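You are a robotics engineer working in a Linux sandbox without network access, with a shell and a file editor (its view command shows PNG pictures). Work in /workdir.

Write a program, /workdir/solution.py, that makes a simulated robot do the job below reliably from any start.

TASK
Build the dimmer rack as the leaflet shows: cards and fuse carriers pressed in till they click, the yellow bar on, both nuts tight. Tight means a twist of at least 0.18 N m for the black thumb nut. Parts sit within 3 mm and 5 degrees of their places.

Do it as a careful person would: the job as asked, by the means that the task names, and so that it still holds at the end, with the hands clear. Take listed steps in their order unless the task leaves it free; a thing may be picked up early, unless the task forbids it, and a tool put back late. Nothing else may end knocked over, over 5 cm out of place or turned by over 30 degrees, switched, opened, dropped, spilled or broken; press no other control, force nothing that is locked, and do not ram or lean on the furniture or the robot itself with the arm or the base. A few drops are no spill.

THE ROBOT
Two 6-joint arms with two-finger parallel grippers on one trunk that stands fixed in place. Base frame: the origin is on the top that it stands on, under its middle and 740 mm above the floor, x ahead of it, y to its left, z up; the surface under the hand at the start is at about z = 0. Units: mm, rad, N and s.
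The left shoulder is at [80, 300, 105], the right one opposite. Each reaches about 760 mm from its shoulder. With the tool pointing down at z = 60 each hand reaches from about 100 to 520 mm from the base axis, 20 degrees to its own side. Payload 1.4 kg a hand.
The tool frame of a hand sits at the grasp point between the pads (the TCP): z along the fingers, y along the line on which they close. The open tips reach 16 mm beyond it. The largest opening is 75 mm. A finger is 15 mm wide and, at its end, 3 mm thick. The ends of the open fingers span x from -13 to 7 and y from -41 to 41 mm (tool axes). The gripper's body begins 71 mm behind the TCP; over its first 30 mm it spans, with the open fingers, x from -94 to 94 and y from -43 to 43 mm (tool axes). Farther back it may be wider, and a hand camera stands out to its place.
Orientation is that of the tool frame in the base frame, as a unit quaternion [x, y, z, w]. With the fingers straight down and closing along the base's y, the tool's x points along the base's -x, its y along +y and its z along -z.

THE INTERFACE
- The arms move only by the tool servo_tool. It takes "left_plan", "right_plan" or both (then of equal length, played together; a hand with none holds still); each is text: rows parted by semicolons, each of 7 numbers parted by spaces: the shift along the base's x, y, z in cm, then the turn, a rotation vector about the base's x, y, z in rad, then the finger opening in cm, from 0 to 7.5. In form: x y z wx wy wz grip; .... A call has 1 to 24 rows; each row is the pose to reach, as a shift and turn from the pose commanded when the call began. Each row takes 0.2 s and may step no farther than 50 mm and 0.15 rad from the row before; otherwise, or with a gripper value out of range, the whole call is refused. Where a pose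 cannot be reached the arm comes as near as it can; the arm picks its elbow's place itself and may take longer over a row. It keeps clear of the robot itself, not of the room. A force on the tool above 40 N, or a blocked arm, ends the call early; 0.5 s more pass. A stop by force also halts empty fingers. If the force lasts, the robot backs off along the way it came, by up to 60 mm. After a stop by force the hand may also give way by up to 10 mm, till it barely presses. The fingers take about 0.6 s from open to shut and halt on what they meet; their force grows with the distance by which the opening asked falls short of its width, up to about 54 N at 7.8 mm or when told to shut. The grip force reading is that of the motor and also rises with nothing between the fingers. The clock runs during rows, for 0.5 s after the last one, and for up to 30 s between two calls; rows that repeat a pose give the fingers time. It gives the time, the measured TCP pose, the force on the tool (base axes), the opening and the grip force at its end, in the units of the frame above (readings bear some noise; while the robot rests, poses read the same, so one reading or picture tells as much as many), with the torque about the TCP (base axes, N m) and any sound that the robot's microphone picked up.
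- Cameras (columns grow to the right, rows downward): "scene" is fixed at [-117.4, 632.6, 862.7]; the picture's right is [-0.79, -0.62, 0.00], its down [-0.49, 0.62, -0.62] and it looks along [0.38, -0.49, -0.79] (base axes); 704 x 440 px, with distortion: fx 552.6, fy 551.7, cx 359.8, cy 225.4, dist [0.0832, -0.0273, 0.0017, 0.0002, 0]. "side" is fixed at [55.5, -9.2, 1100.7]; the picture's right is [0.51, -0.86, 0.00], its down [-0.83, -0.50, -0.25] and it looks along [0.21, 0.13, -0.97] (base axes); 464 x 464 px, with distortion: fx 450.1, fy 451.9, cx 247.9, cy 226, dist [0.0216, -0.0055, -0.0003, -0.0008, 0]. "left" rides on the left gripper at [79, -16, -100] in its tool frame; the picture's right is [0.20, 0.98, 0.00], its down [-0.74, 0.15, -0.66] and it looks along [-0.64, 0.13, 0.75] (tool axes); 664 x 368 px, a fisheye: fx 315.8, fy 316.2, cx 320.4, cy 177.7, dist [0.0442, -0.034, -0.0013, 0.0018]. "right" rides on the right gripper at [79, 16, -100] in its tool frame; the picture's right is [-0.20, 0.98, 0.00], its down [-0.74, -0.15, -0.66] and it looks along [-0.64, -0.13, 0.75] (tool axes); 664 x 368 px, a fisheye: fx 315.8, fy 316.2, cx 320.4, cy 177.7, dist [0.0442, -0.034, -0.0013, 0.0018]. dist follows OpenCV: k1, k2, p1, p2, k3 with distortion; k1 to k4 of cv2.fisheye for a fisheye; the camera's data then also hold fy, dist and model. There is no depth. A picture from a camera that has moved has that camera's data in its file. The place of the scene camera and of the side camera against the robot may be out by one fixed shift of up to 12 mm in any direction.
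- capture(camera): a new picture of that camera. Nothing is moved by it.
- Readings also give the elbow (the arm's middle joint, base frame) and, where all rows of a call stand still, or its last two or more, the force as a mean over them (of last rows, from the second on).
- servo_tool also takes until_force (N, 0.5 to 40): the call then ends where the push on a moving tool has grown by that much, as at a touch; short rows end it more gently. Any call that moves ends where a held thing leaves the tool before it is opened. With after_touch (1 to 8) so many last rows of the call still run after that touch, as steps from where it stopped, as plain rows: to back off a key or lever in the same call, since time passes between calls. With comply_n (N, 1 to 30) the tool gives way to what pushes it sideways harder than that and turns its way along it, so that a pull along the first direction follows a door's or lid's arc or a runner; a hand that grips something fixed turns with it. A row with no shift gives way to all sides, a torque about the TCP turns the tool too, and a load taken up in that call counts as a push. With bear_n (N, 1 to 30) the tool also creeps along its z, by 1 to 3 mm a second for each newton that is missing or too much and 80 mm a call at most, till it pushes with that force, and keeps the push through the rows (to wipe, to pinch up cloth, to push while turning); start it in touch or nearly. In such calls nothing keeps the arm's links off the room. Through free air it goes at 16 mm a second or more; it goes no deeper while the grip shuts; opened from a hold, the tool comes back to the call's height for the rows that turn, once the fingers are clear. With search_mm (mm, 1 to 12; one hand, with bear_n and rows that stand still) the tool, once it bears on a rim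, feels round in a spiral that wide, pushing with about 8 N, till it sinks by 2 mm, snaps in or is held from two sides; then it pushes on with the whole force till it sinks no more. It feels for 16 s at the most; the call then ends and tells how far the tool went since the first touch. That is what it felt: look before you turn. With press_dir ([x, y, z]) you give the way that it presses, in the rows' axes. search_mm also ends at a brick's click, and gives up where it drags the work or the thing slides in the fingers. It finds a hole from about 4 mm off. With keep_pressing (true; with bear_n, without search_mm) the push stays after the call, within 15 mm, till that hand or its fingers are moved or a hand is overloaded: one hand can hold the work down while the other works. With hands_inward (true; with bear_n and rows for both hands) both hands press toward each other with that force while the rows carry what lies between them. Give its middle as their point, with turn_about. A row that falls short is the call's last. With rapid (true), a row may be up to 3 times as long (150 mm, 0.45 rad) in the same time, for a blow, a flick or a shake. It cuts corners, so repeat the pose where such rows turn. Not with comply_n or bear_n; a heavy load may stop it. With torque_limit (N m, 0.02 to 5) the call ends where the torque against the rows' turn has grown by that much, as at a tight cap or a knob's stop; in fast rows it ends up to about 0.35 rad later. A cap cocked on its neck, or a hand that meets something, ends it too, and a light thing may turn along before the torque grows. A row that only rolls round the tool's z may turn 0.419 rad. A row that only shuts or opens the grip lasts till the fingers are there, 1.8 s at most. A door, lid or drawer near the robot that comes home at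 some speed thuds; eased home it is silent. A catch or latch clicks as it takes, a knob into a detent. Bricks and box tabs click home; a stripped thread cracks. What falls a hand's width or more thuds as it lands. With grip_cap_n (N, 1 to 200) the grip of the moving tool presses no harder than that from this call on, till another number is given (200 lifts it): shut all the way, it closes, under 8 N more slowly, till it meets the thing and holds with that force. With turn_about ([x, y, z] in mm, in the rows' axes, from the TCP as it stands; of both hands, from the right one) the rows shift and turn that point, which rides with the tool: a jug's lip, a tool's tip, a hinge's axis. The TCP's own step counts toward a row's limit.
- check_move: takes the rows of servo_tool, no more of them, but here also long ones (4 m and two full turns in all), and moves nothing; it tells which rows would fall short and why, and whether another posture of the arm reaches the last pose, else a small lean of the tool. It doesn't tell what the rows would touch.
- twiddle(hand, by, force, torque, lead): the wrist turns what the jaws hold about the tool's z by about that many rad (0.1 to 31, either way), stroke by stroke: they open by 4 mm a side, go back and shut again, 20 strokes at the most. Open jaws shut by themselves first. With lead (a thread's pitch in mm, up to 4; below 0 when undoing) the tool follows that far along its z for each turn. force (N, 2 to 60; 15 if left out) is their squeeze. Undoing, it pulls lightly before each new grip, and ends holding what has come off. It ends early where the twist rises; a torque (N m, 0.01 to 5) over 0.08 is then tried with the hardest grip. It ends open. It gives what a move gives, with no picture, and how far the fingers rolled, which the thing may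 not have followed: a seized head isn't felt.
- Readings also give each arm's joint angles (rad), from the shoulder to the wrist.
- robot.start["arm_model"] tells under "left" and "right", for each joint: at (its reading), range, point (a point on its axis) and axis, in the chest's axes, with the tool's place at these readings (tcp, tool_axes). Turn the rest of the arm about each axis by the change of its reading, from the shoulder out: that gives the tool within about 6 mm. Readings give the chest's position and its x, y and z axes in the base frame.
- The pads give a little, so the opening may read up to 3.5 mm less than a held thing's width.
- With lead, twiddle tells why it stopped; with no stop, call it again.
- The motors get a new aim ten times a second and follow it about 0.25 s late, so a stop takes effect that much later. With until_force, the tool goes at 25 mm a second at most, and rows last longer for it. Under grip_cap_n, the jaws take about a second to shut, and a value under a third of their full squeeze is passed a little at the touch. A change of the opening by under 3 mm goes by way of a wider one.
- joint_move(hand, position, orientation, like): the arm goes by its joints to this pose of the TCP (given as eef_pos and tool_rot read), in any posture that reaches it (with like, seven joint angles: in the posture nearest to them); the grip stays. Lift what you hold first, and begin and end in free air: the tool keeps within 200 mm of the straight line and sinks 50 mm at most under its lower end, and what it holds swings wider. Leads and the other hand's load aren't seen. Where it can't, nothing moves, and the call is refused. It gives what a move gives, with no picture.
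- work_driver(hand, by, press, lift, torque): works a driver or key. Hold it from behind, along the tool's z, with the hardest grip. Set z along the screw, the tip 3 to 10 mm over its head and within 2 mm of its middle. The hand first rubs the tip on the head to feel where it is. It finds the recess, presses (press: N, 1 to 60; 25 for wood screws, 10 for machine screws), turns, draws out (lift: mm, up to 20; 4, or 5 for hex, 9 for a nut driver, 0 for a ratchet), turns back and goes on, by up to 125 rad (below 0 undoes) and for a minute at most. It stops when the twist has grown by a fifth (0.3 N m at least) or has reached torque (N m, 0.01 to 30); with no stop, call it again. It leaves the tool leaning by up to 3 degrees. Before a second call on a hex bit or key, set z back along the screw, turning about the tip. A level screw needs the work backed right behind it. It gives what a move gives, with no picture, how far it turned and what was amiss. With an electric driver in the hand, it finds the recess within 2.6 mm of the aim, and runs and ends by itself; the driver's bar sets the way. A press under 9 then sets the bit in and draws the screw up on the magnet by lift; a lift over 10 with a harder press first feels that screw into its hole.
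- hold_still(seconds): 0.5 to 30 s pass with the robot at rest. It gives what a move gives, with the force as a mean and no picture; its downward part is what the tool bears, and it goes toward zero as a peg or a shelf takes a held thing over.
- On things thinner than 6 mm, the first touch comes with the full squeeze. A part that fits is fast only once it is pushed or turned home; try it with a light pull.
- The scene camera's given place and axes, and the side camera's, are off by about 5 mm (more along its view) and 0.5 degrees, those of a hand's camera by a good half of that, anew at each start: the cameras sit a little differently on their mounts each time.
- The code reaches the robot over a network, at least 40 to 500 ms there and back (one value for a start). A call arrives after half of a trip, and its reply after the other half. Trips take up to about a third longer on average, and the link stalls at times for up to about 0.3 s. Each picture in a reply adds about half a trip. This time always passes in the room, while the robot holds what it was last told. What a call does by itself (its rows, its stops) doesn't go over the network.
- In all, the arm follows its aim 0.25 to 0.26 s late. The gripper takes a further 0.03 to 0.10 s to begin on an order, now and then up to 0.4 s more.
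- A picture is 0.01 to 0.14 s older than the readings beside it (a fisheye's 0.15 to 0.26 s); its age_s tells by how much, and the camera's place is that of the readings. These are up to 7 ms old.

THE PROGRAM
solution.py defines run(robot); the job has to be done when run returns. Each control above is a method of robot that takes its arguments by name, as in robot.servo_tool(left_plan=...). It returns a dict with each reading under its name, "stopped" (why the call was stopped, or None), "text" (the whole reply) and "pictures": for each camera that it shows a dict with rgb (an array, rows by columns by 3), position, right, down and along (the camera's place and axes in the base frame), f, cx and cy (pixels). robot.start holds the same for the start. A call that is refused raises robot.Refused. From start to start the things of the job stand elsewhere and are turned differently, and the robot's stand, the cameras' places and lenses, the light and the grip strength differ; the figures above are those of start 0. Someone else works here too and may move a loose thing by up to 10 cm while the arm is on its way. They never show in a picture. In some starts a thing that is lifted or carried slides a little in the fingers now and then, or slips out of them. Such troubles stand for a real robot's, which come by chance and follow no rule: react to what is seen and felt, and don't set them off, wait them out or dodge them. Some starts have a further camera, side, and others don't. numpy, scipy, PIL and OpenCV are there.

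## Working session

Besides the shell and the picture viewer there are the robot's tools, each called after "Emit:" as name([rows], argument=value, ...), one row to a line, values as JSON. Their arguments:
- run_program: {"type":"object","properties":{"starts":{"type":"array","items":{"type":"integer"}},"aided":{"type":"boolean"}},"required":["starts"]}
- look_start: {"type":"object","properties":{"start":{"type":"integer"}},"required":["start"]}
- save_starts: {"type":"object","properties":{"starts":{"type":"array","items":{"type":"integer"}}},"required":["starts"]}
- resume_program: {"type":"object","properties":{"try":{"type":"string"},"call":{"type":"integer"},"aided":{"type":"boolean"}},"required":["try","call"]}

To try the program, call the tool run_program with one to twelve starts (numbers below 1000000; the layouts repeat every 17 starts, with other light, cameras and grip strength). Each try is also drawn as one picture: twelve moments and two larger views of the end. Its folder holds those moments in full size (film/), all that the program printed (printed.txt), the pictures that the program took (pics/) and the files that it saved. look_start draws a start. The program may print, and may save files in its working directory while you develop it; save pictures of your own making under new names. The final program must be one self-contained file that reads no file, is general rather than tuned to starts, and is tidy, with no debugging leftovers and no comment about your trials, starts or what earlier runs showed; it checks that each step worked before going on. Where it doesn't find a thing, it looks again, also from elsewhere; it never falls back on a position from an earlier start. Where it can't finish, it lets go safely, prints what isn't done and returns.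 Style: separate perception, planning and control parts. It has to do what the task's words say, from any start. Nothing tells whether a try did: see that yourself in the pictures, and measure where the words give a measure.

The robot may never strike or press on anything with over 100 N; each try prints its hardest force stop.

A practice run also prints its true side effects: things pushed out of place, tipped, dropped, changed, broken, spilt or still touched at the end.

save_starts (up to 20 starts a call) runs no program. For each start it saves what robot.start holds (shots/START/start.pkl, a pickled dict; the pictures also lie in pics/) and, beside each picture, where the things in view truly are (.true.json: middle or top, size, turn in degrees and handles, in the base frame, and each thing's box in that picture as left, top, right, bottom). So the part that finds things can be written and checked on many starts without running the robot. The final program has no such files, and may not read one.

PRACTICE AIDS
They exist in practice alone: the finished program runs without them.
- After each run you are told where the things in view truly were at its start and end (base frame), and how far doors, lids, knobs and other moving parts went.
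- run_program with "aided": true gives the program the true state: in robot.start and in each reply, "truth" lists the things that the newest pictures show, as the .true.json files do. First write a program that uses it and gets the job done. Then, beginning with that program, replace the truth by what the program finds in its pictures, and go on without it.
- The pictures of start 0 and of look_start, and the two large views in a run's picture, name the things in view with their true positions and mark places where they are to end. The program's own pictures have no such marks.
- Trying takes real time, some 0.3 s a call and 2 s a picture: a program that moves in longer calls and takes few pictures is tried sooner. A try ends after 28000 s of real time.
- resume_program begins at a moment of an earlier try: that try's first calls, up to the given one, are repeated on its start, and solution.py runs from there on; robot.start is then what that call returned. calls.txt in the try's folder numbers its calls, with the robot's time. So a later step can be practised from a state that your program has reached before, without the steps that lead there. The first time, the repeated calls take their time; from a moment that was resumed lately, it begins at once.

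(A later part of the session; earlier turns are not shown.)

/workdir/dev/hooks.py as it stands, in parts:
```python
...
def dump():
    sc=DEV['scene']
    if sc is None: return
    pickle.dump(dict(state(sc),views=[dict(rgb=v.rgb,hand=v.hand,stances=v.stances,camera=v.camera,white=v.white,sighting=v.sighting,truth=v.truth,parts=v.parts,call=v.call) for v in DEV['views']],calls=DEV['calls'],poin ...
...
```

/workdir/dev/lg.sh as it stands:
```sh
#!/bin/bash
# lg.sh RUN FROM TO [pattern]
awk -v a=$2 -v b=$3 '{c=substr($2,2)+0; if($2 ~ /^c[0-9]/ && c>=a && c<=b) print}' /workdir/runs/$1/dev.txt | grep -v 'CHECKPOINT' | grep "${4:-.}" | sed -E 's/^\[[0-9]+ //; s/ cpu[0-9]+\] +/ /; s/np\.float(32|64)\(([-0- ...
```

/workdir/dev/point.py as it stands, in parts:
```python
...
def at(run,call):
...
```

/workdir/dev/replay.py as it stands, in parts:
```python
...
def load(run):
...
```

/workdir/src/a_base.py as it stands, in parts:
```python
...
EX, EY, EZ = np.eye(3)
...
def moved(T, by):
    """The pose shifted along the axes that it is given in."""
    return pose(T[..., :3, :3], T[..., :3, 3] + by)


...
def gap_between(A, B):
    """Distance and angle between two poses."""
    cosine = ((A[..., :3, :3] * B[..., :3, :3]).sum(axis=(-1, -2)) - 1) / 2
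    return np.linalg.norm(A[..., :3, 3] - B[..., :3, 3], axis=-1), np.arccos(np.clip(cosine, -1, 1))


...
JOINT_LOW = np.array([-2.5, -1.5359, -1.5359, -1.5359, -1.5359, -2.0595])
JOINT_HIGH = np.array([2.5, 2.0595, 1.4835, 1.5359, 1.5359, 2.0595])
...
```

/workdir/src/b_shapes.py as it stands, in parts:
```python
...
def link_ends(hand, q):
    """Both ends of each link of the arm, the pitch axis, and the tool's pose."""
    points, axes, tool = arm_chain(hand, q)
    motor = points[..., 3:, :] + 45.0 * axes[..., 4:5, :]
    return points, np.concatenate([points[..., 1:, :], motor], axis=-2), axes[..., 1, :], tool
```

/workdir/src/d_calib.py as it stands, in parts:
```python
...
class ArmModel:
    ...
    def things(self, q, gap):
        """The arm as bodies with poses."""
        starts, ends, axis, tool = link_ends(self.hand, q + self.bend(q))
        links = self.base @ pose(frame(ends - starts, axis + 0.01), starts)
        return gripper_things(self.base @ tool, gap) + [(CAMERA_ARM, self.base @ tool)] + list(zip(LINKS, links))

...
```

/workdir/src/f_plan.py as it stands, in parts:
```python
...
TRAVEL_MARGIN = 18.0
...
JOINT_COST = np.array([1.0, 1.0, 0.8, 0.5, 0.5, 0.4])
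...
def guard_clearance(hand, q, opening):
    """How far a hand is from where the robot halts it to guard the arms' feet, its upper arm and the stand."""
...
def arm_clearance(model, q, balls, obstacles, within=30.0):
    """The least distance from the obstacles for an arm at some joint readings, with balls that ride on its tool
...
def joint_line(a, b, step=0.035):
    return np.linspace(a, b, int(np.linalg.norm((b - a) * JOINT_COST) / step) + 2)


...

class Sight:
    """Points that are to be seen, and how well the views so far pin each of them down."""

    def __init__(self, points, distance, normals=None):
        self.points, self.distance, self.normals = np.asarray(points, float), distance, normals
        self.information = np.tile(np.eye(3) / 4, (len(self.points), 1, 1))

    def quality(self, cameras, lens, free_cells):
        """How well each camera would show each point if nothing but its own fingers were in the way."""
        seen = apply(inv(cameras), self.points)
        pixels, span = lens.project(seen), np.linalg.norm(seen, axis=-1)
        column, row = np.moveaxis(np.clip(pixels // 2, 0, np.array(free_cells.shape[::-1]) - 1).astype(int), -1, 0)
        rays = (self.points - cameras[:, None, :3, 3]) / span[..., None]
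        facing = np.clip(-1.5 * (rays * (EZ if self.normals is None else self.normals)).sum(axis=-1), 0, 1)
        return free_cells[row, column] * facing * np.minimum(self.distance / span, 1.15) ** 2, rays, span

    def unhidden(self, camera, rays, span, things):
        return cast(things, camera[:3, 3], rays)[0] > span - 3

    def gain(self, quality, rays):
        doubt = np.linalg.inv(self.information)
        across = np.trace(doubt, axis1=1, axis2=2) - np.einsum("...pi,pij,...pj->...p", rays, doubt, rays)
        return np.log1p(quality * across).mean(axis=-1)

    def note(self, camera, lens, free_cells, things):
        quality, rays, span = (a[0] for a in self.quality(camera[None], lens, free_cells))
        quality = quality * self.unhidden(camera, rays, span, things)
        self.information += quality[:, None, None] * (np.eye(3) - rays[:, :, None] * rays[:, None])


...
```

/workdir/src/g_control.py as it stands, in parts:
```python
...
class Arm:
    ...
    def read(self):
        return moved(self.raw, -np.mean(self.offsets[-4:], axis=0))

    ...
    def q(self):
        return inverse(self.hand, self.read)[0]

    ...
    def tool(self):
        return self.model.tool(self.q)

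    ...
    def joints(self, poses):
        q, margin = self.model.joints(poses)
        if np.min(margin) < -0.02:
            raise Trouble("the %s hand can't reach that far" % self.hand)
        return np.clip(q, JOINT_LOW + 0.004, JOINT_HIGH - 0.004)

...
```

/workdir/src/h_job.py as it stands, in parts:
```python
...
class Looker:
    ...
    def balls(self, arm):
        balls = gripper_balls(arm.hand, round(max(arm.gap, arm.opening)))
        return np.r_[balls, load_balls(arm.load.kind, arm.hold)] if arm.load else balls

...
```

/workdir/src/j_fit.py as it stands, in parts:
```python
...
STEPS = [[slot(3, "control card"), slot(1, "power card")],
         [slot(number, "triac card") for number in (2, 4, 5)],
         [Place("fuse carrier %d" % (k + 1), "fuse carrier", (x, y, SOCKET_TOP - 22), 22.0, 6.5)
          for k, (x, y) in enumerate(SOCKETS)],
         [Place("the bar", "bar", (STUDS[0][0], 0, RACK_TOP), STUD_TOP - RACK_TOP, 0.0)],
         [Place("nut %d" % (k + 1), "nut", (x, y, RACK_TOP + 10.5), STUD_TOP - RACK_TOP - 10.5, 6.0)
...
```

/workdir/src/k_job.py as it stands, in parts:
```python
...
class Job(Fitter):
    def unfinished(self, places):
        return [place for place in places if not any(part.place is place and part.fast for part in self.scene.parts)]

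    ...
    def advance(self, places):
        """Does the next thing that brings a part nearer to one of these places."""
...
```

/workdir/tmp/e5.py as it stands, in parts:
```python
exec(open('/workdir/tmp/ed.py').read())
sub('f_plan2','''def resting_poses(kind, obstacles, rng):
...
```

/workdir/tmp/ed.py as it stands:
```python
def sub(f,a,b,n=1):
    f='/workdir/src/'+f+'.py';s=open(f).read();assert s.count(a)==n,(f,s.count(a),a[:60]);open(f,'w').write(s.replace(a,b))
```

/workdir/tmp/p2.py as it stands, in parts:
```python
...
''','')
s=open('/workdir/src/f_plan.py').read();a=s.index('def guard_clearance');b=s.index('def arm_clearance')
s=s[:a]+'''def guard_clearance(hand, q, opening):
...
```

```bash
cd /workdir; cat dev/replay.py dev/hooks.py; sed -n 1,249p src/b_shapes.py | grep -n "def \|^[A-Z_]* *=" ; grep -n "def link_ends" -A45 src/*.py | cut -d- -f3- | head -120
```

```text
exec(open('/workdir/dev/load.py').read())
def load(run):
    D=pickle.load(open(f'/workdir/runs/{run}/dev.pkl','rb'));start=int(run.split('start')[1])
    sc=Scene(Fake(0));views=[]
    for h,m in sc.models.items():
        d=D['models'][h];m.stand=d['stand'];m.sightings=d['sightings'];m.finger_sighting=d['finger_sighting'];m.adopt(d['x'])
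    for k,d in enumerate(D['views']):
        v=View(d['rgb'],sc.lens[d['hand']],d['hand'],d['stances']);v.white=d['white'];v.sighting=d['sighting'];v.truth=d['truth'];v.number=k;v.parts=d['parts'];v.call=d['call'];v.camera0=d['camera'];place_view(v,sc.models);views.append(v);sc.white[v.hand]=v.white
    sc.leaflet=[(LEAFLET,T) for T in D['leaflet']]
    for a in sc.arms.values(): a.raw=a.aim=forward(a.hand,REST)
    return sc,views,D
def draw(view,things,others=(),sc=2,gamma=.7,colour=(255,0,255),flip=True):
    im=cv2.resize((255*(view.rgb[...,::-1]/255)**gamma).astype(np.uint8),None,fx=sc,fy=sc,interpolation=cv2.INTER_CUBIC)
    for k,(b,T) in enumerate(things):
        if not len(b.edge): continue
        i,px,n,c=view.outline(b,T,[t for j,t in enumerate(things) if j!=k]+list(others))
        for p in px: cv2.circle(im,tuple(np.round(((p+.5)*sc-.5)*16).astype(int)),int(6*sc),colour,-1,cv2.LINE_AA,4)
    if flip: im=im[::-1,::-1].copy()
    cv2.putText(im,str(getattr(view,'number','')),(5,22),0,.7,(0,255,255),2)
    return im
def sheet(ims,cols,name='a'):
    ims=list(ims)
    while len(ims)%cols: ims.append(np.zeros_like(ims[0]))
    cv2.imwrite(f'/workdir/tmp/{name}.png',np.vstack([np.hstack(ims[i:i+cols]) for i in range(0,len(ims),cols)]))
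def residuals(m):
    q,seen,w=(np.array(c) for c in zip(*m.sightings));e=six(seen@inv(m.camera(q,m.x)))
    return np.einsum('ni,nij,nj->n',e,w,e)
def show_model(m):
    x=m.x;print(m.hand,'base',x[:3],np.degrees(x[3:6]),'off',np.degrees(x[6:12]),'sag',np.degrees(x[12:18]),'mount',x[18:21],np.degrees(x[21:]))
# ---- development only: logs everything to files
import pickle,traceback,sys,time,base64,zlib
np.set_printoptions(precision=2,suppress=True,linewidth=200)
DEV=dict(views=[],calls=[],log=open('dev.txt','w'),n=0,scene=None,truth=None,t0=time.time(),points={})
RESUME=globals().get('RESUME');SUBSETS=globals().get('SUBSETS',{})
def log(*a):
    print('[%d c%d v%d cpu%.0f]'%(time.time()-DEV['t0'],DEV['n'],len(DEV['views']),time.process_time()),*a,file=DEV['log'],flush=True)
def true_of(word,near=None):
    return [(t['centre'],t.get('yaw'),t.get('tilt')) for t in DEV['truth'] or [] if word in t['name']]
def true_near(arm,p=None):
    p=arm.tool[:3,3] if arm else p;B=inv(DEV['scene'].models['left'].stand);out=[]
    for t in DEV['truth'] or []:
        if any(w in t['name'] for w in('card','fuse','nut','bar')): out.append((np.linalg.norm((np.array(t['centre'])-apply(B,p))*[1,1,.3]),t['name'][:5],t['centre'],t.get('yaw'),t.get('tilt')))
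    return min(out)[1:] if out else ''
LIMIT=globals().get('LIMIT',4500)
class TimeUp(BaseException): pass
class Spy:
    def __init__(s,r): s._r=r;s.start=dict(r.start);s.Refused=r.Refused;DEV['truth']=r.start.get('truth')
    def __getattr__(s,name):
        def f(**kw):
            if time.time()-DEV['t0']>LIMIT: raise TimeUp()
            try: rep=getattr(s._r,name)(**kw)
            except s.Refused as e:
                log('REFUSED',name,str(e)[:300]);raise
            DEV['n']+=1
            if rep.get('truth'): DEV['truth']=rep['truth']
            DEV['calls'].append((name,kw,{k:v for k,v in rep.items() if k not in('pictures','text')}))
            if name!='capture':
                h=kw.get('hand') or('left' if 'left_plan' in kw else 'right')
                odd={k:v for k,v in rep.items() if not k.startswith(('left_','right_','chest','stop')) and k not in('pictures','text','truth','time') and 'joints allow' not in k}
                log('   ',name,h,{k:(v.count(';')+1 if k.endswith('plan') else v) for k,v in kw.items()},'t',rep.get('time'),'F',rep.get(h+'_mean force',rep.get(h+'_force')),'Mz',rep.get(h+'_ft_torque')[2],'gap',rep.get(h+'_finger_gap'),rep.get(h+'_finger_force'),rep['stopped'] or '',odd or '')
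            return rep
        return f
_snap=Scene.snap
def snap(self,hand):
    DEV['scene']=self;v=_snap(self,hand);v.number=len(DEV['views']);v.truth=DEV['truth']
    v.parts=[(p.kind,self.pose_of(p)) for p in self.parts];v.call=DEV['n'];DEV['views'].append(v);return v
Scene.snap=snap
def state(sc):
    return dict(models={h:dict(x=m.x,stand=m.stand,sightings=list(m.sightings),finger_sighting=m.finger_sighting) for h,m in sc.models.items()},leaflet=[T for _,T in sc.leaflet],white=dict(sc.white),
        parts=[{k:(v and v.name if k=='place' else v) for k,v in vars(p).items() if k!='body'} for p in sc.parts],lens=DEV['lens'],rng=sc.rng.bit_generator.state,
        arms={h:{k:(v and sc.parts.index(v) if k=='load' else list(v) if k=='offsets' else v) for k,v in vars(a).items() if k not in('robot','model','arms')} for h,a in sc.arms.items()})
def restore(sc,S):
    for h,m in sc.models.items():
        d=S['models'][h];m.stand=d['stand'];m.sightings=list(d['sightings']);m.finger_sighting=d['finger_sighting'];m.adopt(d['x'])
    sc.leaflet=[(LEAFLET,T) for T in S['leaflet']];sc.white=S['white'];sc.parts=[];sc.rng.bit_generator.state=S['rng']
    for d in S['parts']:
        p=Part(d['kind'],d['T'],d['information']);vars(p).update(d);p.place=next((q for q in PLACES if q.name==d['place']),None);sc.parts.append(p)
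    for h,a in sc.arms.items():
        vars(a).update(S['arms'][h]);a.load=None if a.load is None else sc.parts[a.load]
def checkpoint(job,place):
    DEV['points'][DEV['n']]=dict(state(job.scene),place=place.name);log('CHECKPOINT',place.name)
def dump():
    sc=DEV['scene']
    if sc is None: return
    pickle.dump(dict(state(sc),views=[dict(rgb=v.rgb,hand=v.hand,stances=v.stances,camera=v.camera,white=v.white,sighting=v.sighting,truth=v.truth,parts=v.parts,call=v.call) for v in DEV['views']],calls=DEV['calls'],points=DEV['points']),open('dev.pkl','wb'))
_run=run
def run(robot):
    spy=Spy(robot)
    if RESUME:
        S=pickle.loads(zlib.decompress(base64.b64decode(RESUME)));DEV['n']=S['n']
        spy.start['pictures']={h:dict(p,rgb=np.zeros((368,664,3))) for h,p in S['lens'].items()}
        def survey(self):
            restore(self.scene,S);DEV['scene']=self.scene
        Job.survey=survey
        del STEPS[:[any(p.name==S['place'] for p in s) for s in STEPS].index(True)]
        if S.get('only'): STEPS[:]=[[p for p in s if any(w in p.name for w in S['only'])] for s in STEPS]
    else:
        key=tuple(round(v) for v in robot.start['pictures']['scene']['position'])
        if key in SUBSETS: STEPS[:]=[[p for p in s if any(w in p.name for w in SUBSETS[key])] for s in STEPS]
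    DEV['lens']={h:{k:spy.start['pictures'][h][k] for k in('f','fy','cx','cy','dist')} for h in HANDS}
    try: _run(spy)
    except TimeUp: log('TIME UP');print('TIME UP')
    except Exception: log(traceback.format_exc());print(traceback.format_exc()[-300:])
    dump();print('calls',DEV['n'],'views',len(DEV['views']),'cpu %.0f'%time.process_time(),'real %.0f'%(time.time()-DEV['t0']))
def describe(G,g):
    T=G.T[g];return 'w%.0f@%s z%s x%s'%(G.width[g],apply(T,(0,0,10)).round(),T[:3,2].round(1),T[:3,0].round(1))
14:    def __init__(self, corners, colour, top=None, round_=False, traced=True):
26:    def surface(self, step, rng):
46:def box(x, y, z, colour, **more):
50:def cylinder(x, y, radius, z, colour, sides=16, **more):
60:    def __init__(self, solids, edge_step=4.0):
79:    def distance(self, points, within=60.0):
98:    def cast(self, origin, rays):
120:    def __init__(self, body, step, keep=None):
138:BOARD_TOP = 8.0
142:def fixture_solids():
166:def card_solids(colour, *components):
175:FIXTURE = Body(fixture_solids(), edge_step=6.0)
176:ROOM = Body([box((-425, 425), (-600, 600), (-200, 0), MAT, traced=False),
182:LEAFLET = Body([Solid([(x, y, z) for y in (-210, 210) for x, z in ((-96, 0), (96, 0), (96, 265))],
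184:SHAPES = {
198:KIT = {"control card": 1, "power card": 1, "triac card": 3, "bar": 1, "fuse carrier": 3, "nut": 2}
202:FINGER_LEVELS = np.array([(TIP, -6.5, 6.5, 2.0), (-15, -28.5, 7.8, 6.3), (-44, -54, 9.5, 18), (-66, -92, 13, 30)])
203:LEFT_MOUNT = pose(frame((-0.643, 0.133, 0.7541), (-0.7385, 0.153, -0.6567)), (79.0, -16.3, -100.4))
204:MOUNT = {"left": LEFT_MOUNT, "right": np.diag([1, -1, 1, 1.0]) @ LEFT_MOUNT @ np.diag([-1, 1, 1, 1.0])}
207:def finger_solids(side, out=0.0, grow=0.0, colour=ANY):
214:def gripper_balls(hand, opening):
230:FINGERS = {side: Body(finger_solids(side, grow=0.7)) for side in (1, -1)}
231:OPEN_FINGERS = Body([s for side in (1, -1) for s in finger_solids(side, FULL_OPENING / 2, colour=BLACK)], 1.5)
232:PALM = Body([box((-92, 14), (-47, 47), (-90, -58), ANY), box((-78, -10), (-34, 34), (-200, -90), ANY)])
233:CAMERA_ARM = Body([box((-10, 66), (-20, 20), (-122, -102), ANY), box((62, 100), (-40, 40), (-128, -92), ANY)])
234:LINKS = [Body([box((-45, 45), (-42, 42), (-42, length + 42), ANY)])
236:STAND = Body([cylinder(0, 0, 48, (0, 80), ANY, sides=10), box((-160, 32), (-32, 32), (80, 900), ANY)]
241:def gripper_things(tool, gap):
245:def link_ends(hand, q):
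src/b_shapes.py:245:def link_ends(hand, q):
    """Both ends of each link of the arm, the pitch axis, and the tool's pose."""
    points, axes, tool = arm_chain(hand, q)
    motor = points[..., 3:, :] + 45.0 * axes[..., 4:5, :]
    return points, np.concatenate([points[..., 1:, :], motor], axis=-2), axes[..., 1, :], tool
```

```bash
cd /workdir; grep -h -o "row [0-9]*: [^;]*;" runs/02[012]_*/dev.txt | sed 's/row [0-9]*: //' | sort | uniq -c; grep -c "would meet the other arm" runs/0*/dev.txt | grep -v ':0'; grep -c "would meet the robot" runs/0*/dev.txt | grep -v ':0'
```

```text
     17 joint 4 at its end (1 is at the shoulder);
     12 the arm would meet the other arm;
    153 the arm would meet the robot's body;
runs/022_start36/dev.txt:12
runs/009_start12/dev.txt:4
runs/020_start0/dev.txt:8
runs/020_start1/dev.txt:1
runs/020_start10/dev.txt:59
runs/020_start11/dev.txt:70
runs/020_start4/dev.txt:1
runs/020_start6/dev.txt:8
runs/020_start9/dev.txt:6
```

```bash
cd /workdir; sed -n 200,249p src/b_shapes.py; sed -n 1,80p src/d_calib.py; cat > tmp/s36.py <<'E'
exec(open('/workdir/dev/point.py').read())
job,sc,D=at('022_start36',513)
L,R=sc.arms['left'],sc.arms['right']
print(L.q,R.q,L.gap,R.gap)
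print('tools',L.read[:3,3],L.read[:3,2],R.read[:3,3],R.read[:3,2])
for a,o in((L,R),(R,L)):
    print(a.hand,arm_clearance(a.model,a.q[None],job.balls(a),o.model.things(o.q,o.gap),150.0))
    print(link_ends(a.hand,a.q)[:2])
E
python3 tmp/s36.py
```

```text
# The gripper in the tool's axes. A finger by levels: z, back, front and thickness.
FULL_OPENING, TIP, REACH, PAD_Z = 75.0, 13.0, 14.0, 9.0
FINGER_LEVELS = np.array([(TIP, -6.5, 6.5, 2.0), (-15, -28.5, 7.8, 6.3), (-44, -54, 9.5, 18), (-66, -92, 13, 30)])
LEFT_MOUNT = pose(frame((-0.643, 0.133, 0.7541), (-0.7385, 0.153, -0.6567)), (79.0, -16.3, -100.4))
MOUNT = {"left": LEFT_MOUNT, "right": np.diag([1, -1, 1, 1.0]) @ LEFT_MOUNT @ np.diag([-1, 1, 1, 1.0])}


def finger_solids(side, out=0.0, grow=0.0, colour=ANY):
    return [Solid([(x, (y + out) * side, z + grow * (z == TIP)) for z, back, front, thick in FINGER_LEVELS[k:k + 2]
                   for x in (back - grow, front + grow) for y in (-grow, thick + grow)], colour, traced=k == 0)
            for k in range(3)]


@functools.cache
def gripper_balls(hand, opening):
    """Balls (x, y, z, radius) that fill the gripper of a hand, or of either one."""
    balls, z = [], REACH - 1.5
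    while z > -62:
        back, front, thick = (np.interp(-z, -FINGER_LEVELS[:, 0], FINGER_LEVELS[:, k]) for k in (1, 2, 3))
        radius = max(thick / 2 + 0.3, 1.5)
        count = int(math.ceil((front - back - 2 * radius) / (1.3 * radius + 3))) + 1
        balls += [(x, side * (opening / 2 + radius), z, radius)
                  for x in np.linspace(back + radius, front - radius, count) for side in (1, -1)]
        z -= 0.8 * radius + 3
    y = MOUNT[hand][1, 3] if hand else 0.0
    balls += [(x, b, -76, 17) for x in (-78, -56, -33, -10) for b in (-33, -11, 11, 33)]
    balls += [(-44, 0, c, 34) for c in (-108, -138, -168)] + [(x, y / 2, -112, 13) for x in (0, 20, 40, 60)]
    return np.array(balls + [(82, y + b, -110, 20) for b in (-7, 7)])


FINGERS = {side: Body(finger_solids(side, grow=0.7)) for side in (1, -1)}
OPEN_FINGERS = Body([s for side in (1, -1) for s in finger_solids(side, FULL_OPENING / 2, colour=BLACK)], 1.5)
PALM = Body([box((-92, 14), (-47, 47), (-90, -58), ANY), box((-78, -10), (-34, 34), (-200, -90), ANY)])
CAMERA_ARM = Body([box((-10, 66), (-20, 20), (-122, -102), ANY), box((62, 100), (-40, 40), (-128, -92), ANY)])
LINKS = [Body([box((-45, 45), (-42, 42), (-42, length + 42), ANY)])
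         for length in (UPPER_ARM, math.hypot(*FOREARM), WRIST_LINK, 45.0)]
STAND = Body([cylinder(0, 0, 48, (0, 80), ANY, sides=10), box((-160, 32), (-32, 32), (80, 900), ANY)]
             + [solid for x, y, _ in ARM_BASE.values() for solid in (
                 box((x - 38, x + 38), (y - 102, y + 102), (0, 6), ANY), cylinder(x, y, 42, (0, 135), ANY, sides=10))])


def gripper_things(tool, gap):
    return [(PALM, tool)] + [(FINGERS[side], tool @ shift(y=side * gap / 2)) for side in (1, -1)]


def link_ends(hand, q):
    """Both ends of each link of the arm, the pitch axis, and the tool's pose."""
    points, axes, tool = arm_chain(hand, q)
    motor = points[..., 3:, :] + 45.0 * axes[..., 4:5, :]
    return points, np.concatenate([points[..., 1:, :], motor], axis=-2), axes[..., 1, :], tool


# =====================================================================================
# Perception, part 2: where the hands and their cameras truly are, learnt from the fixture
# =====================================================================================

WRIST_LIMIT = 1.35


class ArmModel:
    """Turns joint readings into true poses in the world. Its unknowns are the pose of the arm's foot,
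    an offset and a sag of each joint, and the seat of the camera."""

    SPREAD = np.r_[[20] * 3, [0.02] * 3, [0.012] * 3, [0.04] * 3,
                   1e-6, 0.001, 0.002, 0.008, 0.01, 0.004, 2.5, 2.5, 5, [0.005] * 3]

    def __init__(self, hand, stand):
        self.hand, self.stand, self.sightings, self.finger_sighting = hand, stand, [], None
        self.adopt(np.zeros(len(self.SPREAD)))

    def adopt(self, x):
        self.x, self.base, self.mount = x, self.foot(x), MOUNT[self.hand] @ small(x[18:])

    def foot(self, x):
        return self.stand @ shift(*ARM_BASE[self.hand]) @ small(x[..., :6]) @ shift(*-ARM_BASE[self.hand])

    def bend(self, q, x=None):
        """True joint angles less the read ones."""
        x = self.x if x is None else x
        return x[..., 6:12] + x[..., 12:18] * gravity_torques(self.hand, q)

    def tool(self, q):
        """The tool's true pose at these joint readings."""
        return self.base @ forward(self.hand, q + self.bend(q))

    def camera(self, q, x):
        return self.foot(x) @ forward(self.hand, q + self.bend(q, x)) @ MOUNT[self.hand] @ small(x[..., 18:])

    def joints(self, T):
        """The joint readings at which the tool truly has these poses, and how far they are from a limit."""
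        true, margin = inverse(self.hand, inv(self.base) @ T)
        q = true - self.bend(true - self.x[6:12])
        read_margin = np.minimum(q - JOINT_LOW, JOINT_HIGH - q).min(axis=-1)
        return q, np.minimum(np.minimum(margin, read_margin), WRIST_LIMIT - abs(q[..., 4]))

    def things(self, q, gap):
        """The arm as bodies with poses."""
        starts, ends, axis, tool = link_ends(self.hand, q + self.bend(q))
        links = self.base @ pose(frame(ends - starts, axis + 0.01), starts)
        return gripper_things(self.base @ tool, gap) + [(CAMERA_ARM, self.base @ tool)] + list(zip(LINKS, links))

    def refit(self):
        """Fits the unknowns to all sightings, trusting those less that don't go with the rest."""
        q, seen, weight = (np.array(column) for column in zip(*self.sightings))
        x, probes = self.x, np.r_[np.zeros((1, len(self.x))), np.diag(1e-3 * self.SPREAD)]
        for round_ in range(5):
            trials = (x + probes)[:, None]
            misfit, weights = six(seen @ inv(self.camera(q, trials))), weight
            if self.finger_sighting:
                mount, finger_weight = self.finger_sighting
                misfit = np.concatenate([misfit, six(mount @ inv(MOUNT[self.hand] @ small(trials[..., 18:])))], 1)
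                weights = np.r_[weight, finger_weight[None]]
            slopes = np.moveaxis(misfit[1:] - misfit[0], 0, -1) / 1e-3
            strain = np.einsum("ni,nij,nj->n", misfit[0], weights, misfit[0])
            weights = weights / (1 + strain / max(12.0, 2 * np.median(strain)))[:, None, None]
            pull = np.einsum("nik,nij->kj", slopes, weights @ misfit[0][..., None])[:, 0] + x / self.SPREAD
            stiffness = np.einsum("nik,nil->kl", slopes, weights @ slopes) + np.eye(len(x))
            x = x - self.SPREAD * np.linalg.solve(stiffness, pull)
        self.adopt(x)


def loosened(information, spring):
    """The information that is left when a measured pose hangs on a spring."""
    return information - information @ np.linalg.solve(information + spring, information)


def slack_at(camera):
    return spring_at(camera[:3, 3], 0.45, 0.0018)


[-0.68  0.16 -0.02  1.32 -0.05  0.66] [ 1.24 -0.38  0.73 -0.48 -0.68  1.06] 42.2 75.0
tools [309.79 123.21 149.24] [ 0.06 -0.11 -0.99] [262.99  54.76 327.5 ] [0.85 0.52 0.09]
left [28.26]
(array([[ 75.6 , 287.49, 105.  ],
       [107.41, 261.99, 365.83],
       [303.03, 105.11, 393.11],
       [309.86,  99.63, 319.63]]), array([[107.41, 261.99, 365.83],
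       [303.03, 105.11, 393.11],
       [309.86,  99.63, 319.63],
       [344.72,  71.68, 324.96]]))
right [19.62]
(array([[  66.56, -281.11,  105.  ],
       [  34.79, -372.65,  350.57],
       [ 116.94, -135.92,  321.73],
       [ 141.03,  -66.51,  330.61]]), array([[  34.79, -372.65,  350.57],
       [ 116.94, -135.92,  321.73],
       [ 141.03,  -66.51,  330.61],
       [ 139.26,  -71.61,  375.28]]))
```

```bash
cd /workdir; grep -c "no free way" runs/02[012]_*/dev.txt | grep -v ':0'; cat > tmp/nf.py <<'E'
exec(open('/workdir/dev/point.py').read())
import re,time
cases=[('022_start47',61),('022_start34',258),('022_start38',110),('022_start40',308),('022_start40',372),('022_start43',156),('022_start43',319),('022_start45',98),('022_start45',342)]
class Stop(BaseException): pass
_pp=plan_path
def log(*a): pass
saved=[]
def plan_path(model,start,goal,balls,obstacles,rng,*more):
    t=time.time();r=_pp(model,start,goal,balls,obstacles,rng,*more)
    ends=np.array([start,goal])
    print('   path',model.hand,None if r is None else len(r),'%.1fs'%(time.time()-t),'room',arm_clearance(model,ends,balls,obstacles),'guard',guard_clearance(model.hand,ends,2*balls[0,1]),'tools',model.tool(ends)[:,:3,3].round().tolist(),start,goal)
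    if r is None: saved.append((model,start,goal,balls,obstacles))
    else: raise Stop
    return r
for run,c in cases:
    print(run,c)
    job,sc,D=at(run,c)
    step=next(s for s in STEPS if job.unfinished(s))
    for k in range(3):
        try: job.advance(job.unfinished(step))
        except Stop: break
        except Trouble as t: print('   T',t)
pickle.dump([(vars(m),s,g,b,o) for m,s,g,b,o in saved],open('/workdir/tmp/nf.pkl','wb'))
E
python3 tmp/nf.py
```

```text
runs/020_start10/dev.txt:2
runs/020_start5/dev.txt:2
runs/022_start34/dev.txt:1
runs/022_start38/dev.txt:1
runs/022_start40/dev.txt:2
runs/022_start43/dev.txt:3
runs/022_start45/dev.txt:3
runs/022_start47/dev.txt:10
022_start47 61
   path right 3 0.2s room [ 9.75 30.  ] guard [118.22 158.24] tools [[-47.0, -300.0, 74.0], [-47.0, 85.0, 287.0]] [-0.23  0.01  0.42  0.91 -0.24  0.36] [ 0.57  0.09 -0.25  1.18  0.49  1.67]
022_start34 258
   path left 2 0.0s room [30. 30.] guard [158.24 158.24] tools [[-0.0, -139.0, 241.0], [-9.0, -268.0, 238.0]] [-0.47  0.39 -0.35  1.15 -0.75 -1.51] [-0.69  0.71 -0.7   1.01 -0.86 -1.79]
022_start38 110
   path right 2 0.0s room [30. 30.] guard [158.24 121.87] tools [[26.0, -82.0, 173.0], [-147.0, -313.0, 424.0]] [ 0.23  0.49 -0.15  1.39  0.88  1.84] [ 0.   -0.62 -0.3   1.3   0.    0.  ]
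022_start40 308
   path right 4 0.6s room [19.59 15.27] guard [139.53 158.24] tools [[-65.0, -276.0, 90.0], [-112.0, 47.0, 108.0]] [ 0.22 -0.08  0.44  1.1   0.14 -1.07] [ 1.08  0.44 -0.24  1.05  0.06 -0.25]
022_start40 372
   path right 4 0.8s room [22.04 15.27] guard [157.49 134.15] tools [[63.0, -139.0, 89.0], [-113.0, -54.0, 106.0]] [ 0.43  0.62 -0.44  1.25 -0.07  0.41] [ 0.94  0.17  0.11  1.04  0.07 -0.39]
022_start43 156
   path left None 7.0s room [15.17 25.34] guard [94.73 43.33] tools [[-81.0, 138.0, 130.0], [-99.0, 277.0, 90.0]] [-0.35 -0.15  0.97 -0.02 -0.85 -1.84] [-1.1  -0.06  0.8   0.74  1.04  0.19]
   path left 3 0.5s room [15.17 25.34] guard [94.73 43.33] tools [[-81.0, 138.0, 130.0], [-99.0, 277.0, 90.0]] [-0.35 -0.15  0.97 -0.02 -0.85 -1.84] [-1.1  -0.06  0.8   0.74  1.04  0.19]
022_start43 319
   path right 3 0.9s room [30.   15.26] guard [124.48 135.33] tools [[-19.0, -342.0, 85.0], [-113.0, 45.0, 108.0]] [-0.37  0.19  0.2   1.   -0.05  0.03] [ 0.86  0.15  0.15  1.05  0.14 -0.52]
022_start45 98
   path right 4 0.3s room [13.7  20.98] guard [158.24  13.71] tools [[-34.0, 60.0, 150.0], [-222.0, -92.0, 55.0]] [ 0.65 -0.    0.17  0.99 -0.32  0.58] [ 0.33 -0.09  0.75  1.47 -0.31  1.59]
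022_start45 342
   path right 3 0.5s room [30.   15.26] guard [153.3  125.45] tools [[-104.0, -434.0, 83.0], [-112.0, 47.0, 108.0]] [-0.97  0.36 -0.04  1.   -0.01 -0.14] [ 0.7  -0.05  0.34  1.15  0.15 -0.87]
```

```bash
cd /workdir; W=170 dev/lg.sh 022_start34 256 258 "route\|TROUBLE"; for r in "38 108 110" "40 306 308" "40 370 372" "43 154 156" "43 317 319" "45 96 98" "45 340 342"; do set -- $r; echo $1; W=170 dev/lg.sh 022_start$1 $2 $3 "route\|TROUBLE"; done; cat > tmp/nf.py <<'E'
exec(open('/workdir/dev/point.py').read())
import re,time
cases=[('022_start47',61),('022_start34',255),('022_start38',105),('022_start40',308),('022_start40',372),('022_start43',156),('022_start43',319),('022_start45',98),('022_start45',342)]
class Stop(BaseException): pass
_pp=plan_path
def log(*a): pass
saved=[]
def plan_path(model,start,goal,balls,obstacles,rng,*more):
    t=time.time();r=_pp(model,start,goal,balls,obstacles,rng,*more)
    ends=np.array([start,goal])
    if r is None:
        print('   path',model.hand,None if r is None else len(r),'%.1fs'%(time.time()-t),'room',arm_clearance(model,ends,balls,obstacles),'guard',guard_clearance(model.hand,ends,2*balls[0,1]),'tools',model.tool(ends)[:,:3,3].round().tolist(),start,goal)
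        saved.append((model,start,goal,balls,obstacles))
    raise Stop
for run,c in cases:
    print(run,c)
    job,sc,D=at(run,c)
    step=next(s for s in STEPS if job.unfinished(s))
    for k in range(4):
        try: job.advance(job.unfinished(step))
        except Stop: pass
        except Trouble as t: print('   T',t)
pickle.dump(saved,open('/workdir/tmp/nf.pkl','wb'))
E
timeout 550 python3 tmp/nf.py
```

```text
c258 v74 TROUBLE there is no free way for the right arm 
c258 v74 route triac card [ -4.04 -176.09 272.8 ] held left pass the triac card in slot 5 cost 5.0 w2@[43. -7. 79.] z[0.3 1. 0. ] x[-1. 0.3 -0. ] w11@[ 1. 0. 92.] z[ 0.6 
38
c110 v34 TROUBLE there is no free way for the right arm 
c110 v34 route power card [-113.23 -89.33 260.47] held left pass the power card in slot 1 cost 4.2 w2@[44. 9. 79.] z[ 0. -1. -0.] x[-1. -0. 0.] w11@[ 1. 0. 92.] z[ 0.6 0.
40
c307 v89 route fuse carrier [ -65.46 -275.68 66.19] held right fit fuse carrier 1 cost 0.4 w16@[-0. 1. 32.] z[-0.3 -0.1 -1. ] x[ 0.8 0.5 -0.3] False [-112.43 46.83 72. ]
c308 v89 TROUBLE there is no free way for the right arm 
c308 v89 route fuse carrier [ -65.24 -275.72 66.49] held right fit fuse carrier 1 cost 0.4 w16@[-0. 1. 32.] z[-0.3 -0.1 -1. ] x[ 0.8 0.5 -0.3] False [-112.43 46.83 72. ]
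40
c371 v105 route fuse carrier [ 65.43 -140.01 64.65] held right fit fuse carrier 3 cost 0.8 w16@[-2. -0. 30.] z[ 0.2 -0. -1. ] x[-1. -0. -0.2] False [-113.29 -54.38 69.9 ]
c372 v105 TROUBLE there is no free way for the right arm 
c372 v105 route fuse carrier [ 65.44 -139.87 64.65] held right fit fuse carrier 3 cost 0.8 w16@[-2. -0. 30.] z[ 0.2 -0. -1. ] x[-1. -0. -0.2] False [-113.29 -54.38 69.9 ]
43
c154 v51 route triac card [-21.38 313.33 40.36] pick left pass the triac card in slot 2 cost 4.0 w2@[38. 0. 17.] z[-0.9 0. -0.5] x[-0.5 0. 0.9] w11@[ 9. 0. 92.] z[ 0.5 0.
c156 v51 TROUBLE there is no free way for the left arm 
c156 v51 route triac card [-21.38 313.33 40.36] pick left pass the triac card in slot 2 cost 4.0 w2@[43. 0. 60.] z[-1. 0. -0.3] x[-0.3 0. 1. ] w11@[ 9. 0. 92.] z[ 0.5 0. 
43
c318 v94 route fuse carrier [ -16.12 -343.28 62.53] held right fit fuse carrier 1 cost 0.4 w16@[-2. 0. 33.] z[ 0.3 -0.1 -0.9] x[-0.8 0.5 -0.3] False [-112.69 45.15 71.99]
c319 v94 TROUBLE there is no free way for the right arm 
c319 v94 route fuse carrier [ -15.92 -343.26 62.97] held right fit fuse carrier 1 cost 0.4 w16@[-2. 0. 33.] z[ 0.3 -0.1 -0.9] x[-0.8 0.5 -0.3] False [-112.69 45.15 71.99]
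c319 v94 TROUBLE there is no free way for the right arm 
c319 v94 route fuse carrier [ -15.92 -343.26 62.97] held right fit fuse carrier 1 cost 0.4 w16@[-2. 0. 33.] z[ 0.3 -0.1 -0.9] x[-0.8 0.5 -0.3] False [-112.69 45.15 71.99]
45
c97 v33 route control card [-229.49 -57.42 9. ] pick cramped right lay the control card in slot 3 cost 10.5 w2@[46. 10. 79.] z[-0.3 -1. 0. ] x[-1. 0.3 0. ] False [-205.92
c98 v33 TROUBLE there is no free way for the right arm 
c98 v33 route control card [-229.49 -57.42 9. ] pick cramped right lay the control card in slot 3 cost 11.4 w2@[44. 10. 79.] z[ 0.3 -1. 0. ] x[-1. -0.3 0. ] False [-233.4
45
c341 v94 route fuse carrier [-101.67 -435.83 56.22] held right fit fuse carrier 1 cost 0.4 w16@[-1. 1. 32.] z[ 0.2 -0.1 -1. ] x[-0.7 0.7 -0.2] False [-112.29 46.59 71.94]
c342 v94 TROUBLE there is no free way for the right arm 
c342 v94 route fuse carrier [-101.81 -435.74 56.48] held right fit fuse carrier 1 cost 0.4 w16@[-1. 1. 32.] z[ 0.2 -0.1 -1. ] x[-0.7 0.7 -0.2] False [-112.29 46.59 71.94]
c342 v94 TROUBLE there is no free way for the right arm 
c342 v94 route fuse carrier [-101.81 -435.74 56.48] held right fit fuse carrier 1 cost 0.4 w16@[-1. 1. 32.] z[ 0.2 -0.1 -1. ] x[-0.7 0.7 -0.2] False [-112.29 46.59 71.94]
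022_start47 61
   path right None 8.1s room [ 9.75 30.  ] guard [118.22  38.76] tools [[-47.0, -300.0, 74.0], [-217.0, 234.0, 72.0]] [-0.23  0.01  0.42  0.91 -0.24  0.36] [ 1.4   0.57 -0.3   0.99  0.19 -1.17]
022_start34 255
022_start38 105
022_start40 308
   path right None 7.9s room [19.59 15.27] guard [139.53 158.24] tools [[-65.0, -276.0, 90.0], [-112.0, 47.0, 108.0]] [ 0.22 -0.08  0.44  1.1   0.14 -1.07] [ 1.08  0.44 -0.24  1.05  0.06 -0.25]
022_start40 372
   path right None 6.8s room [22.04 15.27] guard [157.49 134.15] tools [[63.0, -139.0, 89.0], [-113.0, -54.0, 106.0]] [ 0.43  0.62 -0.44  1.25 -0.07  0.41] [ 0.94  0.17  0.11  1.04  0.07 -0.39]
   path right None 6.9s room [22.04 15.27] guard [157.49 134.15] tools [[63.0, -139.0, 89.0], [-113.0, -54.0, 106.0]] [ 0.43  0.62 -0.44  1.25 -0.07  0.41] [ 0.94  0.17  0.11  1.04  0.07 -0.39]
022_start43 156
   path left None 6.0s room [15.17 25.34] guard [94.73 43.33] tools [[-81.0, 138.0, 130.0], [-99.0, 277.0, 90.0]] [-0.35 -0.15  0.97 -0.02 -0.85 -1.84] [-1.1  -0.06  0.8   0.74  1.04  0.19]
022_start43 319
   path right None 9.2s room [30.   15.26] guard [124.48 135.33] tools [[-19.0, -342.0, 85.0], [-113.0, 45.0, 108.0]] [-0.37  0.19  0.2   1.   -0.05  0.03] [ 0.86  0.15  0.15  1.05  0.14 -0.52]
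022_start45 98
022_start45 342
   path right None 9.7s room [30.   15.26] guard [153.3  125.45] tools [[-104.0, -434.0, 83.0], [-112.0, 47.0, 108.0]] [-0.97  0.36 -0.04  1.   -0.01 -0.14] [ 0.7  -0.05  0.34  1.15  0.15 -0.87]
   path right None 9.6s room [30.   15.26] guard [153.3  125.45] tools [[-104.0, -434.0, 83.0], [-112.0, 47.0, 108.0]] [-0.97  0.36 -0.04  1.   -0.01 -0.14] [ 0.7  -0.05  0.34  1.15  0.15 -0.87]
```

```bash
cd /workdir; cp -r src dev/old/src_022b; cat > tmp/e1.py <<'E'
exec(open('/workdir/tmp/ed.py').read())
s=open('/workdir/src/f_plan.py').read()
a=s.index('def plan_path');b=s.index('class Sight')
new='''def plan_path(model, start, goal, balls, obstacles, rng, margin=TRAVEL_MARGIN):
    """Joint readings along a way that keeps clear by a margin, or by half of it if need be.
    Near its ends it may be as tight as they are. None if no way is found."""
    ends = np.array([start, goal])
    end_room, end_tools = arm_clearance(model, ends, balls, obstacles, margin + 2), model.tool(ends)

    def least_room(a, b):
        line = joint_line(a, b)
        away = [np.add(*np.multiply(gap_between(model.tool(line), T), [[1], [80]])) for T in end_tools]
        enough = np.min([room - 1.5 + 0.12 * distance for room, distance in zip(end_room, away)], axis=0)
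        room = arm_clearance(model, line, balls, obstacles, margin + 1)
        return room[room < enough].min(initial=np.inf)

    def stations(count, needed):
        """Free joint readings, some between the ends and drawn back, some just above either end."""
        share = np.clip(rng.uniform(-0.4, 1.4, (count, 1)), 0, 1)
        between = start + share * (goal - start) + rng.uniform(0.1, 1.2, (count, 1)) * (
            rng.normal(0, 0.25, (count, 6)) / JOINT_COST + (0, -0.4, -0.15, 0, 0, 0))
        lifts = rng.uniform(15, 130, (count // 4, 1, 1)) * (EZ + rng.normal(0, 0.3, (count // 4, 2, 3)))
        above = model.joints(moved(end_tools, lifts).reshape(-1, 4, 4))[0]
        q = np.clip(np.r_[between, above], JOINT_LOW + 0.08, JOINT_HIGH - 0.08)
        q = q[model.joints(model.tool(q))[1] > 0.02]
        return q[arm_clearance(model, q, balls, obstacles, margin + 1) > needed]

    nodes, known = ends, {}
    for count, share in ((0, 1.0), (60, 1.0), (80, 0.8), (100, 0.65), (200, 0.5), (300, 0.5)):
        nodes = np.r_[nodes, stations(count, share * margin)] if count else nodes
        for _ in range(15 + count // 4):
            lengths = np.linalg.norm((nodes[:, None] - nodes) * JOINT_COST, axis=2) + 0.1
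            for (i, j), room in known.items():
                lengths[i, j] = lengths[j, i] = lengths[i, j] * (room >= share * margin)
            total, before = dijkstra(lengths, indices=1, return_predecessors=True)
            if not np.isfinite(total[0]):
                break
            route = [0]
            while route[-1] != 1:
                route.append(before[route[-1]])
            for i, j in zip(route, route[1:]):
                if (i, j) not in known:
                    known[i, j] = least_room(nodes[i], nodes[j])
                if known[i, j] < share * margin:
                    break
            else:
                return nodes[route]
    return None


'''
open('/workdir/src/f_plan.py','w').write(s[:a]+new+s[b:])
E
python3 tmp/e1.py; cat > tmp/nf2.py <<'E'
exec(open('/workdir/dev/point.py').read())
import time
saved=pickle.load(open('/workdir/tmp/nf.pkl','rb'))
for k in (0,1,2,4,5,6):
    model,start,goal,balls,obstacles=saved[k];out=[]
    for seed in range(6):
        t=time.time();r=plan_path(model,start,goal,balls,obstacles,np.random.default_rng(seed));t=time.time()-t
        if r is None: out.append('None %.1fs'%t)
        else:
            line=np.concatenate([joint_line(a,b) for a,b in zip(r,r[1:])])
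            out.append('%d:%.0fmm %.1fs'%(len(r),arm_clearance(model,line,balls,obstacles).min(),t))
    print(k,out)
E
python3 tmp/nf2.py
```

```text
0 ['None 7.5s', 'None 7.3s', 'None 6.8s', 'None 7.2s', 'None 7.2s', 'None 6.9s']
1 ['3:15mm 1.1s', '3:14mm 1.0s', '3:11mm 2.4s', '3:15mm 0.6s', '3:13mm 2.2s', '3:13mm 0.8s']
2 ['None 6.9s', 'None 7.2s', 'None 7.3s', 'None 7.1s', 'None 7.0s', 'None 7.1s']
4 ['None 6.3s', '3:15mm 0.4s', 'None 6.3s', 'None 6.3s', '3:13mm 0.7s', 'None 6.5s']
5 ['3:15mm 0.4s', 'None 8.7s', 'None 8.6s', 'None 8.8s', 'None 8.9s', 'None 8.5s']
6 ['None 9.0s', 'None 9.2s', 'None 9.2s', 'None 9.2s', '3:15mm 0.8s', 'None 9.0s']
```

```bash
cd /workdir; cat > tmp/nf3.py <<'E'
exec(open('/workdir/dev/point.py').read())
saved=pickle.load(open('/workdir/tmp/nf.pkl','rb'))
for k in (0,2,4,5):
    model,start,goal,balls,obstacles=saved[k]
    for q in (start,goal):
        T=moved(model.tool(q),np.outer(np.arange(0,200,15),EZ));qq,m=model.joints(T)
        print(k,arm_clearance(model,qq,balls,obstacles,60.).round(),m.round(2))
E
python3 tmp/nf3.py
```

```text
0 [10. 18. 30. 29. 32. 36. 42. 52. 60. 60. 60. 60. 60. 60.] [ 0.57  0.51  0.45  0.39  0.33  0.28  0.22  0.15  0.09  0.03 -0.04 -0.1  -0.18 -0.26]
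0 [36. 47. 47. 48. 48. 48. 47. 45. 39. 36. 35. 36. 37. 40.] [ 0.49  0.43  0.37  0.31  0.24  0.16  0.08 -0.02 -0.2  -0.33 -0.57 -0.82 -1.08 -1.35]
2 [22. 25. 28. 33. 35. 42. 52. 56. 60. 60. 60. 60. 60. 60.] [ 0.26  0.19  0.13  0.05 -0.03 -0.13 -0.35 -0.37 -0.57 -0.82 -1.07 -1.33 -1.61 -1.89]
2 [15. 23. 29. 32. 40. 52. 58. 60. 60. 60. 60. 60. 58. 56.] [ 0.47  0.41  0.35  0.29  0.23  0.16  0.1   0.03 -0.05 -0.13 -0.23 -0.35 -0.54 -0.56]
4 [15. 19. 26. 35. 48. 60. 60. 60. 60. 60. 60. 60. 60. 60.] [0.22 0.22 0.22 0.23 0.23 0.23 0.23 0.23 0.23 0.23 0.23 0.23 0.23 0.23]
4 [25. 32. 39. 49. 56. 56. 60. 60. 60. 60. 60. 60. 60. 60.] [0.31 0.31 0.31 0.31 0.31 0.31 0.31 0.31 0.3  0.24 0.19 0.13 0.07 0.02]
5 [36. 51. 53. 60. 60. 60. 60. 60. 60. 60. 60. 60. 60. 55.] [ 0.54  0.48  0.42  0.36  0.3   0.24  0.17  0.11  0.04 -0.03 -0.11 -0.19 -0.3  -0.46]
5 [15. 23. 29. 32. 40. 51. 59. 60. 60. 60. 60. 60. 60. 60.] [ 0.49  0.43  0.37  0.31  0.25  0.18  0.12  0.05 -0.02 -0.1  -0.19 -0.3  -0.5  -0.56]
```

```bash
cd /workdir; cat > tmp/e1.py <<'E'
exec(open('/workdir/tmp/ed.py').read())
sub('f_plan','''            lengths = np.linalg.norm((nodes[:, None] - nodes) * JOINT_COST, axis=2) + 0.1
            for (i, j), room in known.items():
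                lengths[i, j] = lengths[j, i] = lengths[i, j] * (room >= share * margin)
''','''            blocked = np.array([edge for edge, room in known.items() if room < share * margin], int).reshape(-1, 2)
            tolls = 0.05 + 0.2 * np.bincount(blocked.ravel(), minlength=len(nodes)) * (np.arange(len(nodes)) > 1)
            lengths = np.linalg.norm((nodes[:, None] - nodes) * JOINT_COST, axis=2) + tolls[:, None] + tolls
            lengths[tuple(blocked.T)] = lengths[tuple(blocked.T[::-1])] = 0
''')
E
python3 tmp/e1.py; python3 tmp/nf2.py
```

```text
0 ['None 7.9s', 'None 7.9s', 'None 7.6s', 'None 7.7s', 'None 7.8s', 'None 7.8s']
1 ['3:15mm 1.2s', '3:14mm 1.1s', '3:14mm 1.3s', '3:15mm 0.6s', '3:13mm 2.5s', '3:13mm 0.9s']
2 ['None 7.6s', 'None 8.0s', 'None 7.7s', 'None 7.4s', 'None 7.2s', 'None 6.9s']
4 ['3:12mm 1.0s', '3:15mm 0.5s', 'None 6.6s', 'None 6.4s', '3:13mm 0.8s', '3:13mm 2.2s']
5 ['3:15mm 0.3s', 'None 8.9s', 'None 9.1s', '3:15mm 0.8s', '3:12mm 1.4s', 'None 8.9s']
6 ['3:15mm 1.7s', 'None 9.0s', 'None 9.0s', '3:15mm 0.4s', '3:15mm 0.8s', '3:15mm 0.5s']
```

```bash
cd /workdir; cat > tmp/nf4.py <<'E'
exec(open('/workdir/dev/point.py').read())
saved=pickle.load(open('/workdir/tmp/nf.pkl','rb'))
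import sys
_jl=joint_line
def joint_line(a,b,step=0.035):
    l=_jl(a,b,step);r=arm_clearance(model,l,balls,obstacles);k=r.argmin()
    nm=lambda q:'S' if (q==start).all() else 'G' if (q==goal).all() else str(model.tool(q)[:3,3].round())
    out.append((nm(a),nm(b),r.min().round(),'at %.2f'%(k/len(l)),model.tool(l[k])[:3,3].round()))
    return l
for k in (2,0):
    model,start,goal,balls,obstacles=saved[k];out=[]
    plan_path(model,start,goal,balls,obstacles,np.random.default_rng(1))
    print(len(out))
    for o in out[::12]: print(*o)
E
python3 tmp/nf4.py
```

```text
354
S G -20.0 at 0.30 [  10. -100.   99.]
S [-131.  -51.  154.] -20.0 at 0.27 [  10. -100.  112.]
S [  -2. -147.  167.] 13.0 at 0.33 [  42. -141.  120.]
[  60. -160.  274.] G -2.0 at 0.82 [-83. -59. 128.]
S [ 13. -49. 180.] 11.0 at 0.60 [ 35. -79. 146.]
S [  42. -125.  170.] 21.0 at 0.57 [  51. -129.  143.]
S [-97. -39. 167.] -17.0 at 0.32 [ 12. -95. 118.]
S [-50. -29. 252.] 9.0 at 0.31 [ 36. -94. 141.]
[  42. -161.   89.] G -20.0 at 0.44 [-26. -99. 102.]
[  89. -107.  111.] G -8.0 at 0.52 [-20. -62. 113.]
S [  65. -105.   89.] 19.0 at 0.90 [  65. -105.   89.]
[-20.  -6. 222.] G 0.0 at 0.62 [-85. -34. 138.]
S [  75. -117.  127.] 22.0 at 0.00 [  63. -139.   89.]
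[ 25. -90. 159.] G -5.0 at 0.40 [-34. -67. 136.]
S [-74. -42. 159.] -12.0 at 0.38 [ 14. -91. 121.]
S [-117.  -58.  148.] -20.0 at 0.28 [  11. -103.  111.]
[  56. -107.  184.] G -5.0 at 0.55 [-38. -63. 141.]
[  45. -117.  168.] G -2.0 at 0.75 [-80. -61. 120.]
[  18. -188.  104.] G -20.0 at 0.54 [ -47. -103.  108.]
S [ 100. -171.  155.] 22.0 at 0.00 [  63. -139.   89.]
S [-112.  -59.  129.] -20.0 at 0.31 [   8. -101.  107.]
S [-74. -70. 160.] -18.0 at 0.38 [   9. -103.  122.]
S [-115.  -66.  131.] -20.0 at 0.35 [ -1. -99. 111.]
S [-100.  -27.  143.] -14.0 at 0.30 [ 17. -94. 110.]
[  64. -130.   93.] G -18.0 at 0.29 [ 12. -95. 103.]
[  69. -110.  169.] G -6.0 at 0.48 [-24. -68. 136.]
[  64. -143.  106.] G -20.0 at 0.32 [  7. -99. 112.]
[  -3. -186.   84.] G -20.0 at 0.55 [ -59. -103.   97.]
[ -19. -165.  163.] G -10.0 at 0.57 [-69. -93. 129.]
S [-124.  -58.  169.] -19.0 at 0.28 [  10. -101.  118.]
339
S G -23.0 at 0.70 [-52.  95.  80.]
S [-180.  234.  113.] -20.0 at 0.72 [-41. 100. 101.]
S [-286.  263.  128.] -21.0 at 0.34 [  14. -101.   92.]
S [ 44. -72. 156.] -10.0 at 0.61 [  32. -169.  122.]
S [-188.  160.   98.] -21.0 at 0.43 [ -7. -96.  94.]
S [-251.  242.  114.] -22.0 at 0.37 [  10. -101.   93.]
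S [ -37. -293.  145.] 10.0 at 0.00 [ -47. -300.   74.]
S [ -51. -300.   91.] 10.0 at 0.00 [ -47. -300.   74.]
[ -38. -299.  103.] G -21.0 at 0.71 [-55. 101.  87.]
S [-224.  267.  135.] -20.0 at 0.39 [ 23. -92. 100.]
S [ -70. -291.  123.] 10.0 at 0.00 [ -47. -300.   74.]
S [ -57. -308.  131.] 10.0 at 0.00 [ -47. -300.   74.]
[ -44. -298.   97.] G -22.0 at 0.71 [-58. 103.  86.]
S [-172.  213.  168.] -20.0 at 0.29 [  12. -168.  101.]
[ -36. -294.  116.] G -22.0 at 0.71 [-57. 102.  91.]
S [-214.  211.  124.] -20.0 at 0.27 [   3. -173.   94.]
S [ -8. -37. 171.] -6.0 at 0.43 [   2. -188.  108.]
[ -57. -310.   80.] G -22.0 at 0.72 [-58. 104.  83.]
S [-242.  208.  119.] -20.0 at 0.56 [-26.   5. 106.]
S [-158.  208.  111.] -20.0 at 0.27 [   9. -178.   88.]
S [-126.  207.  134.] -20.0 at 0.31 [  16. -166.   93.]
[ -46. -304.   92.] G -22.0 at 0.71 [-56. 102.  85.]
S [-221.  242.  109.] -20.0 at 0.72 [-60. 112. 105.]
[ -21. -281.  134.] G -20.0 at 0.53 [ -2.   6. 112.]
[ -47. -306.   99.] G -21.0 at 0.70 [-48.  90.  88.]
S [-211.  118.   81.] -22.0 at 0.43 [ -30. -100.   81.]
S [  74. -273.  196.] 7.0 at 0.08 [ -35. -300.   82.]
S [ -28. -340.   99.] 10.0 at 0.00 [ -47. -300.   74.]
S [-237.  202.  110.] -22.0 at 0.39 [ -2. -99.  94.]
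```

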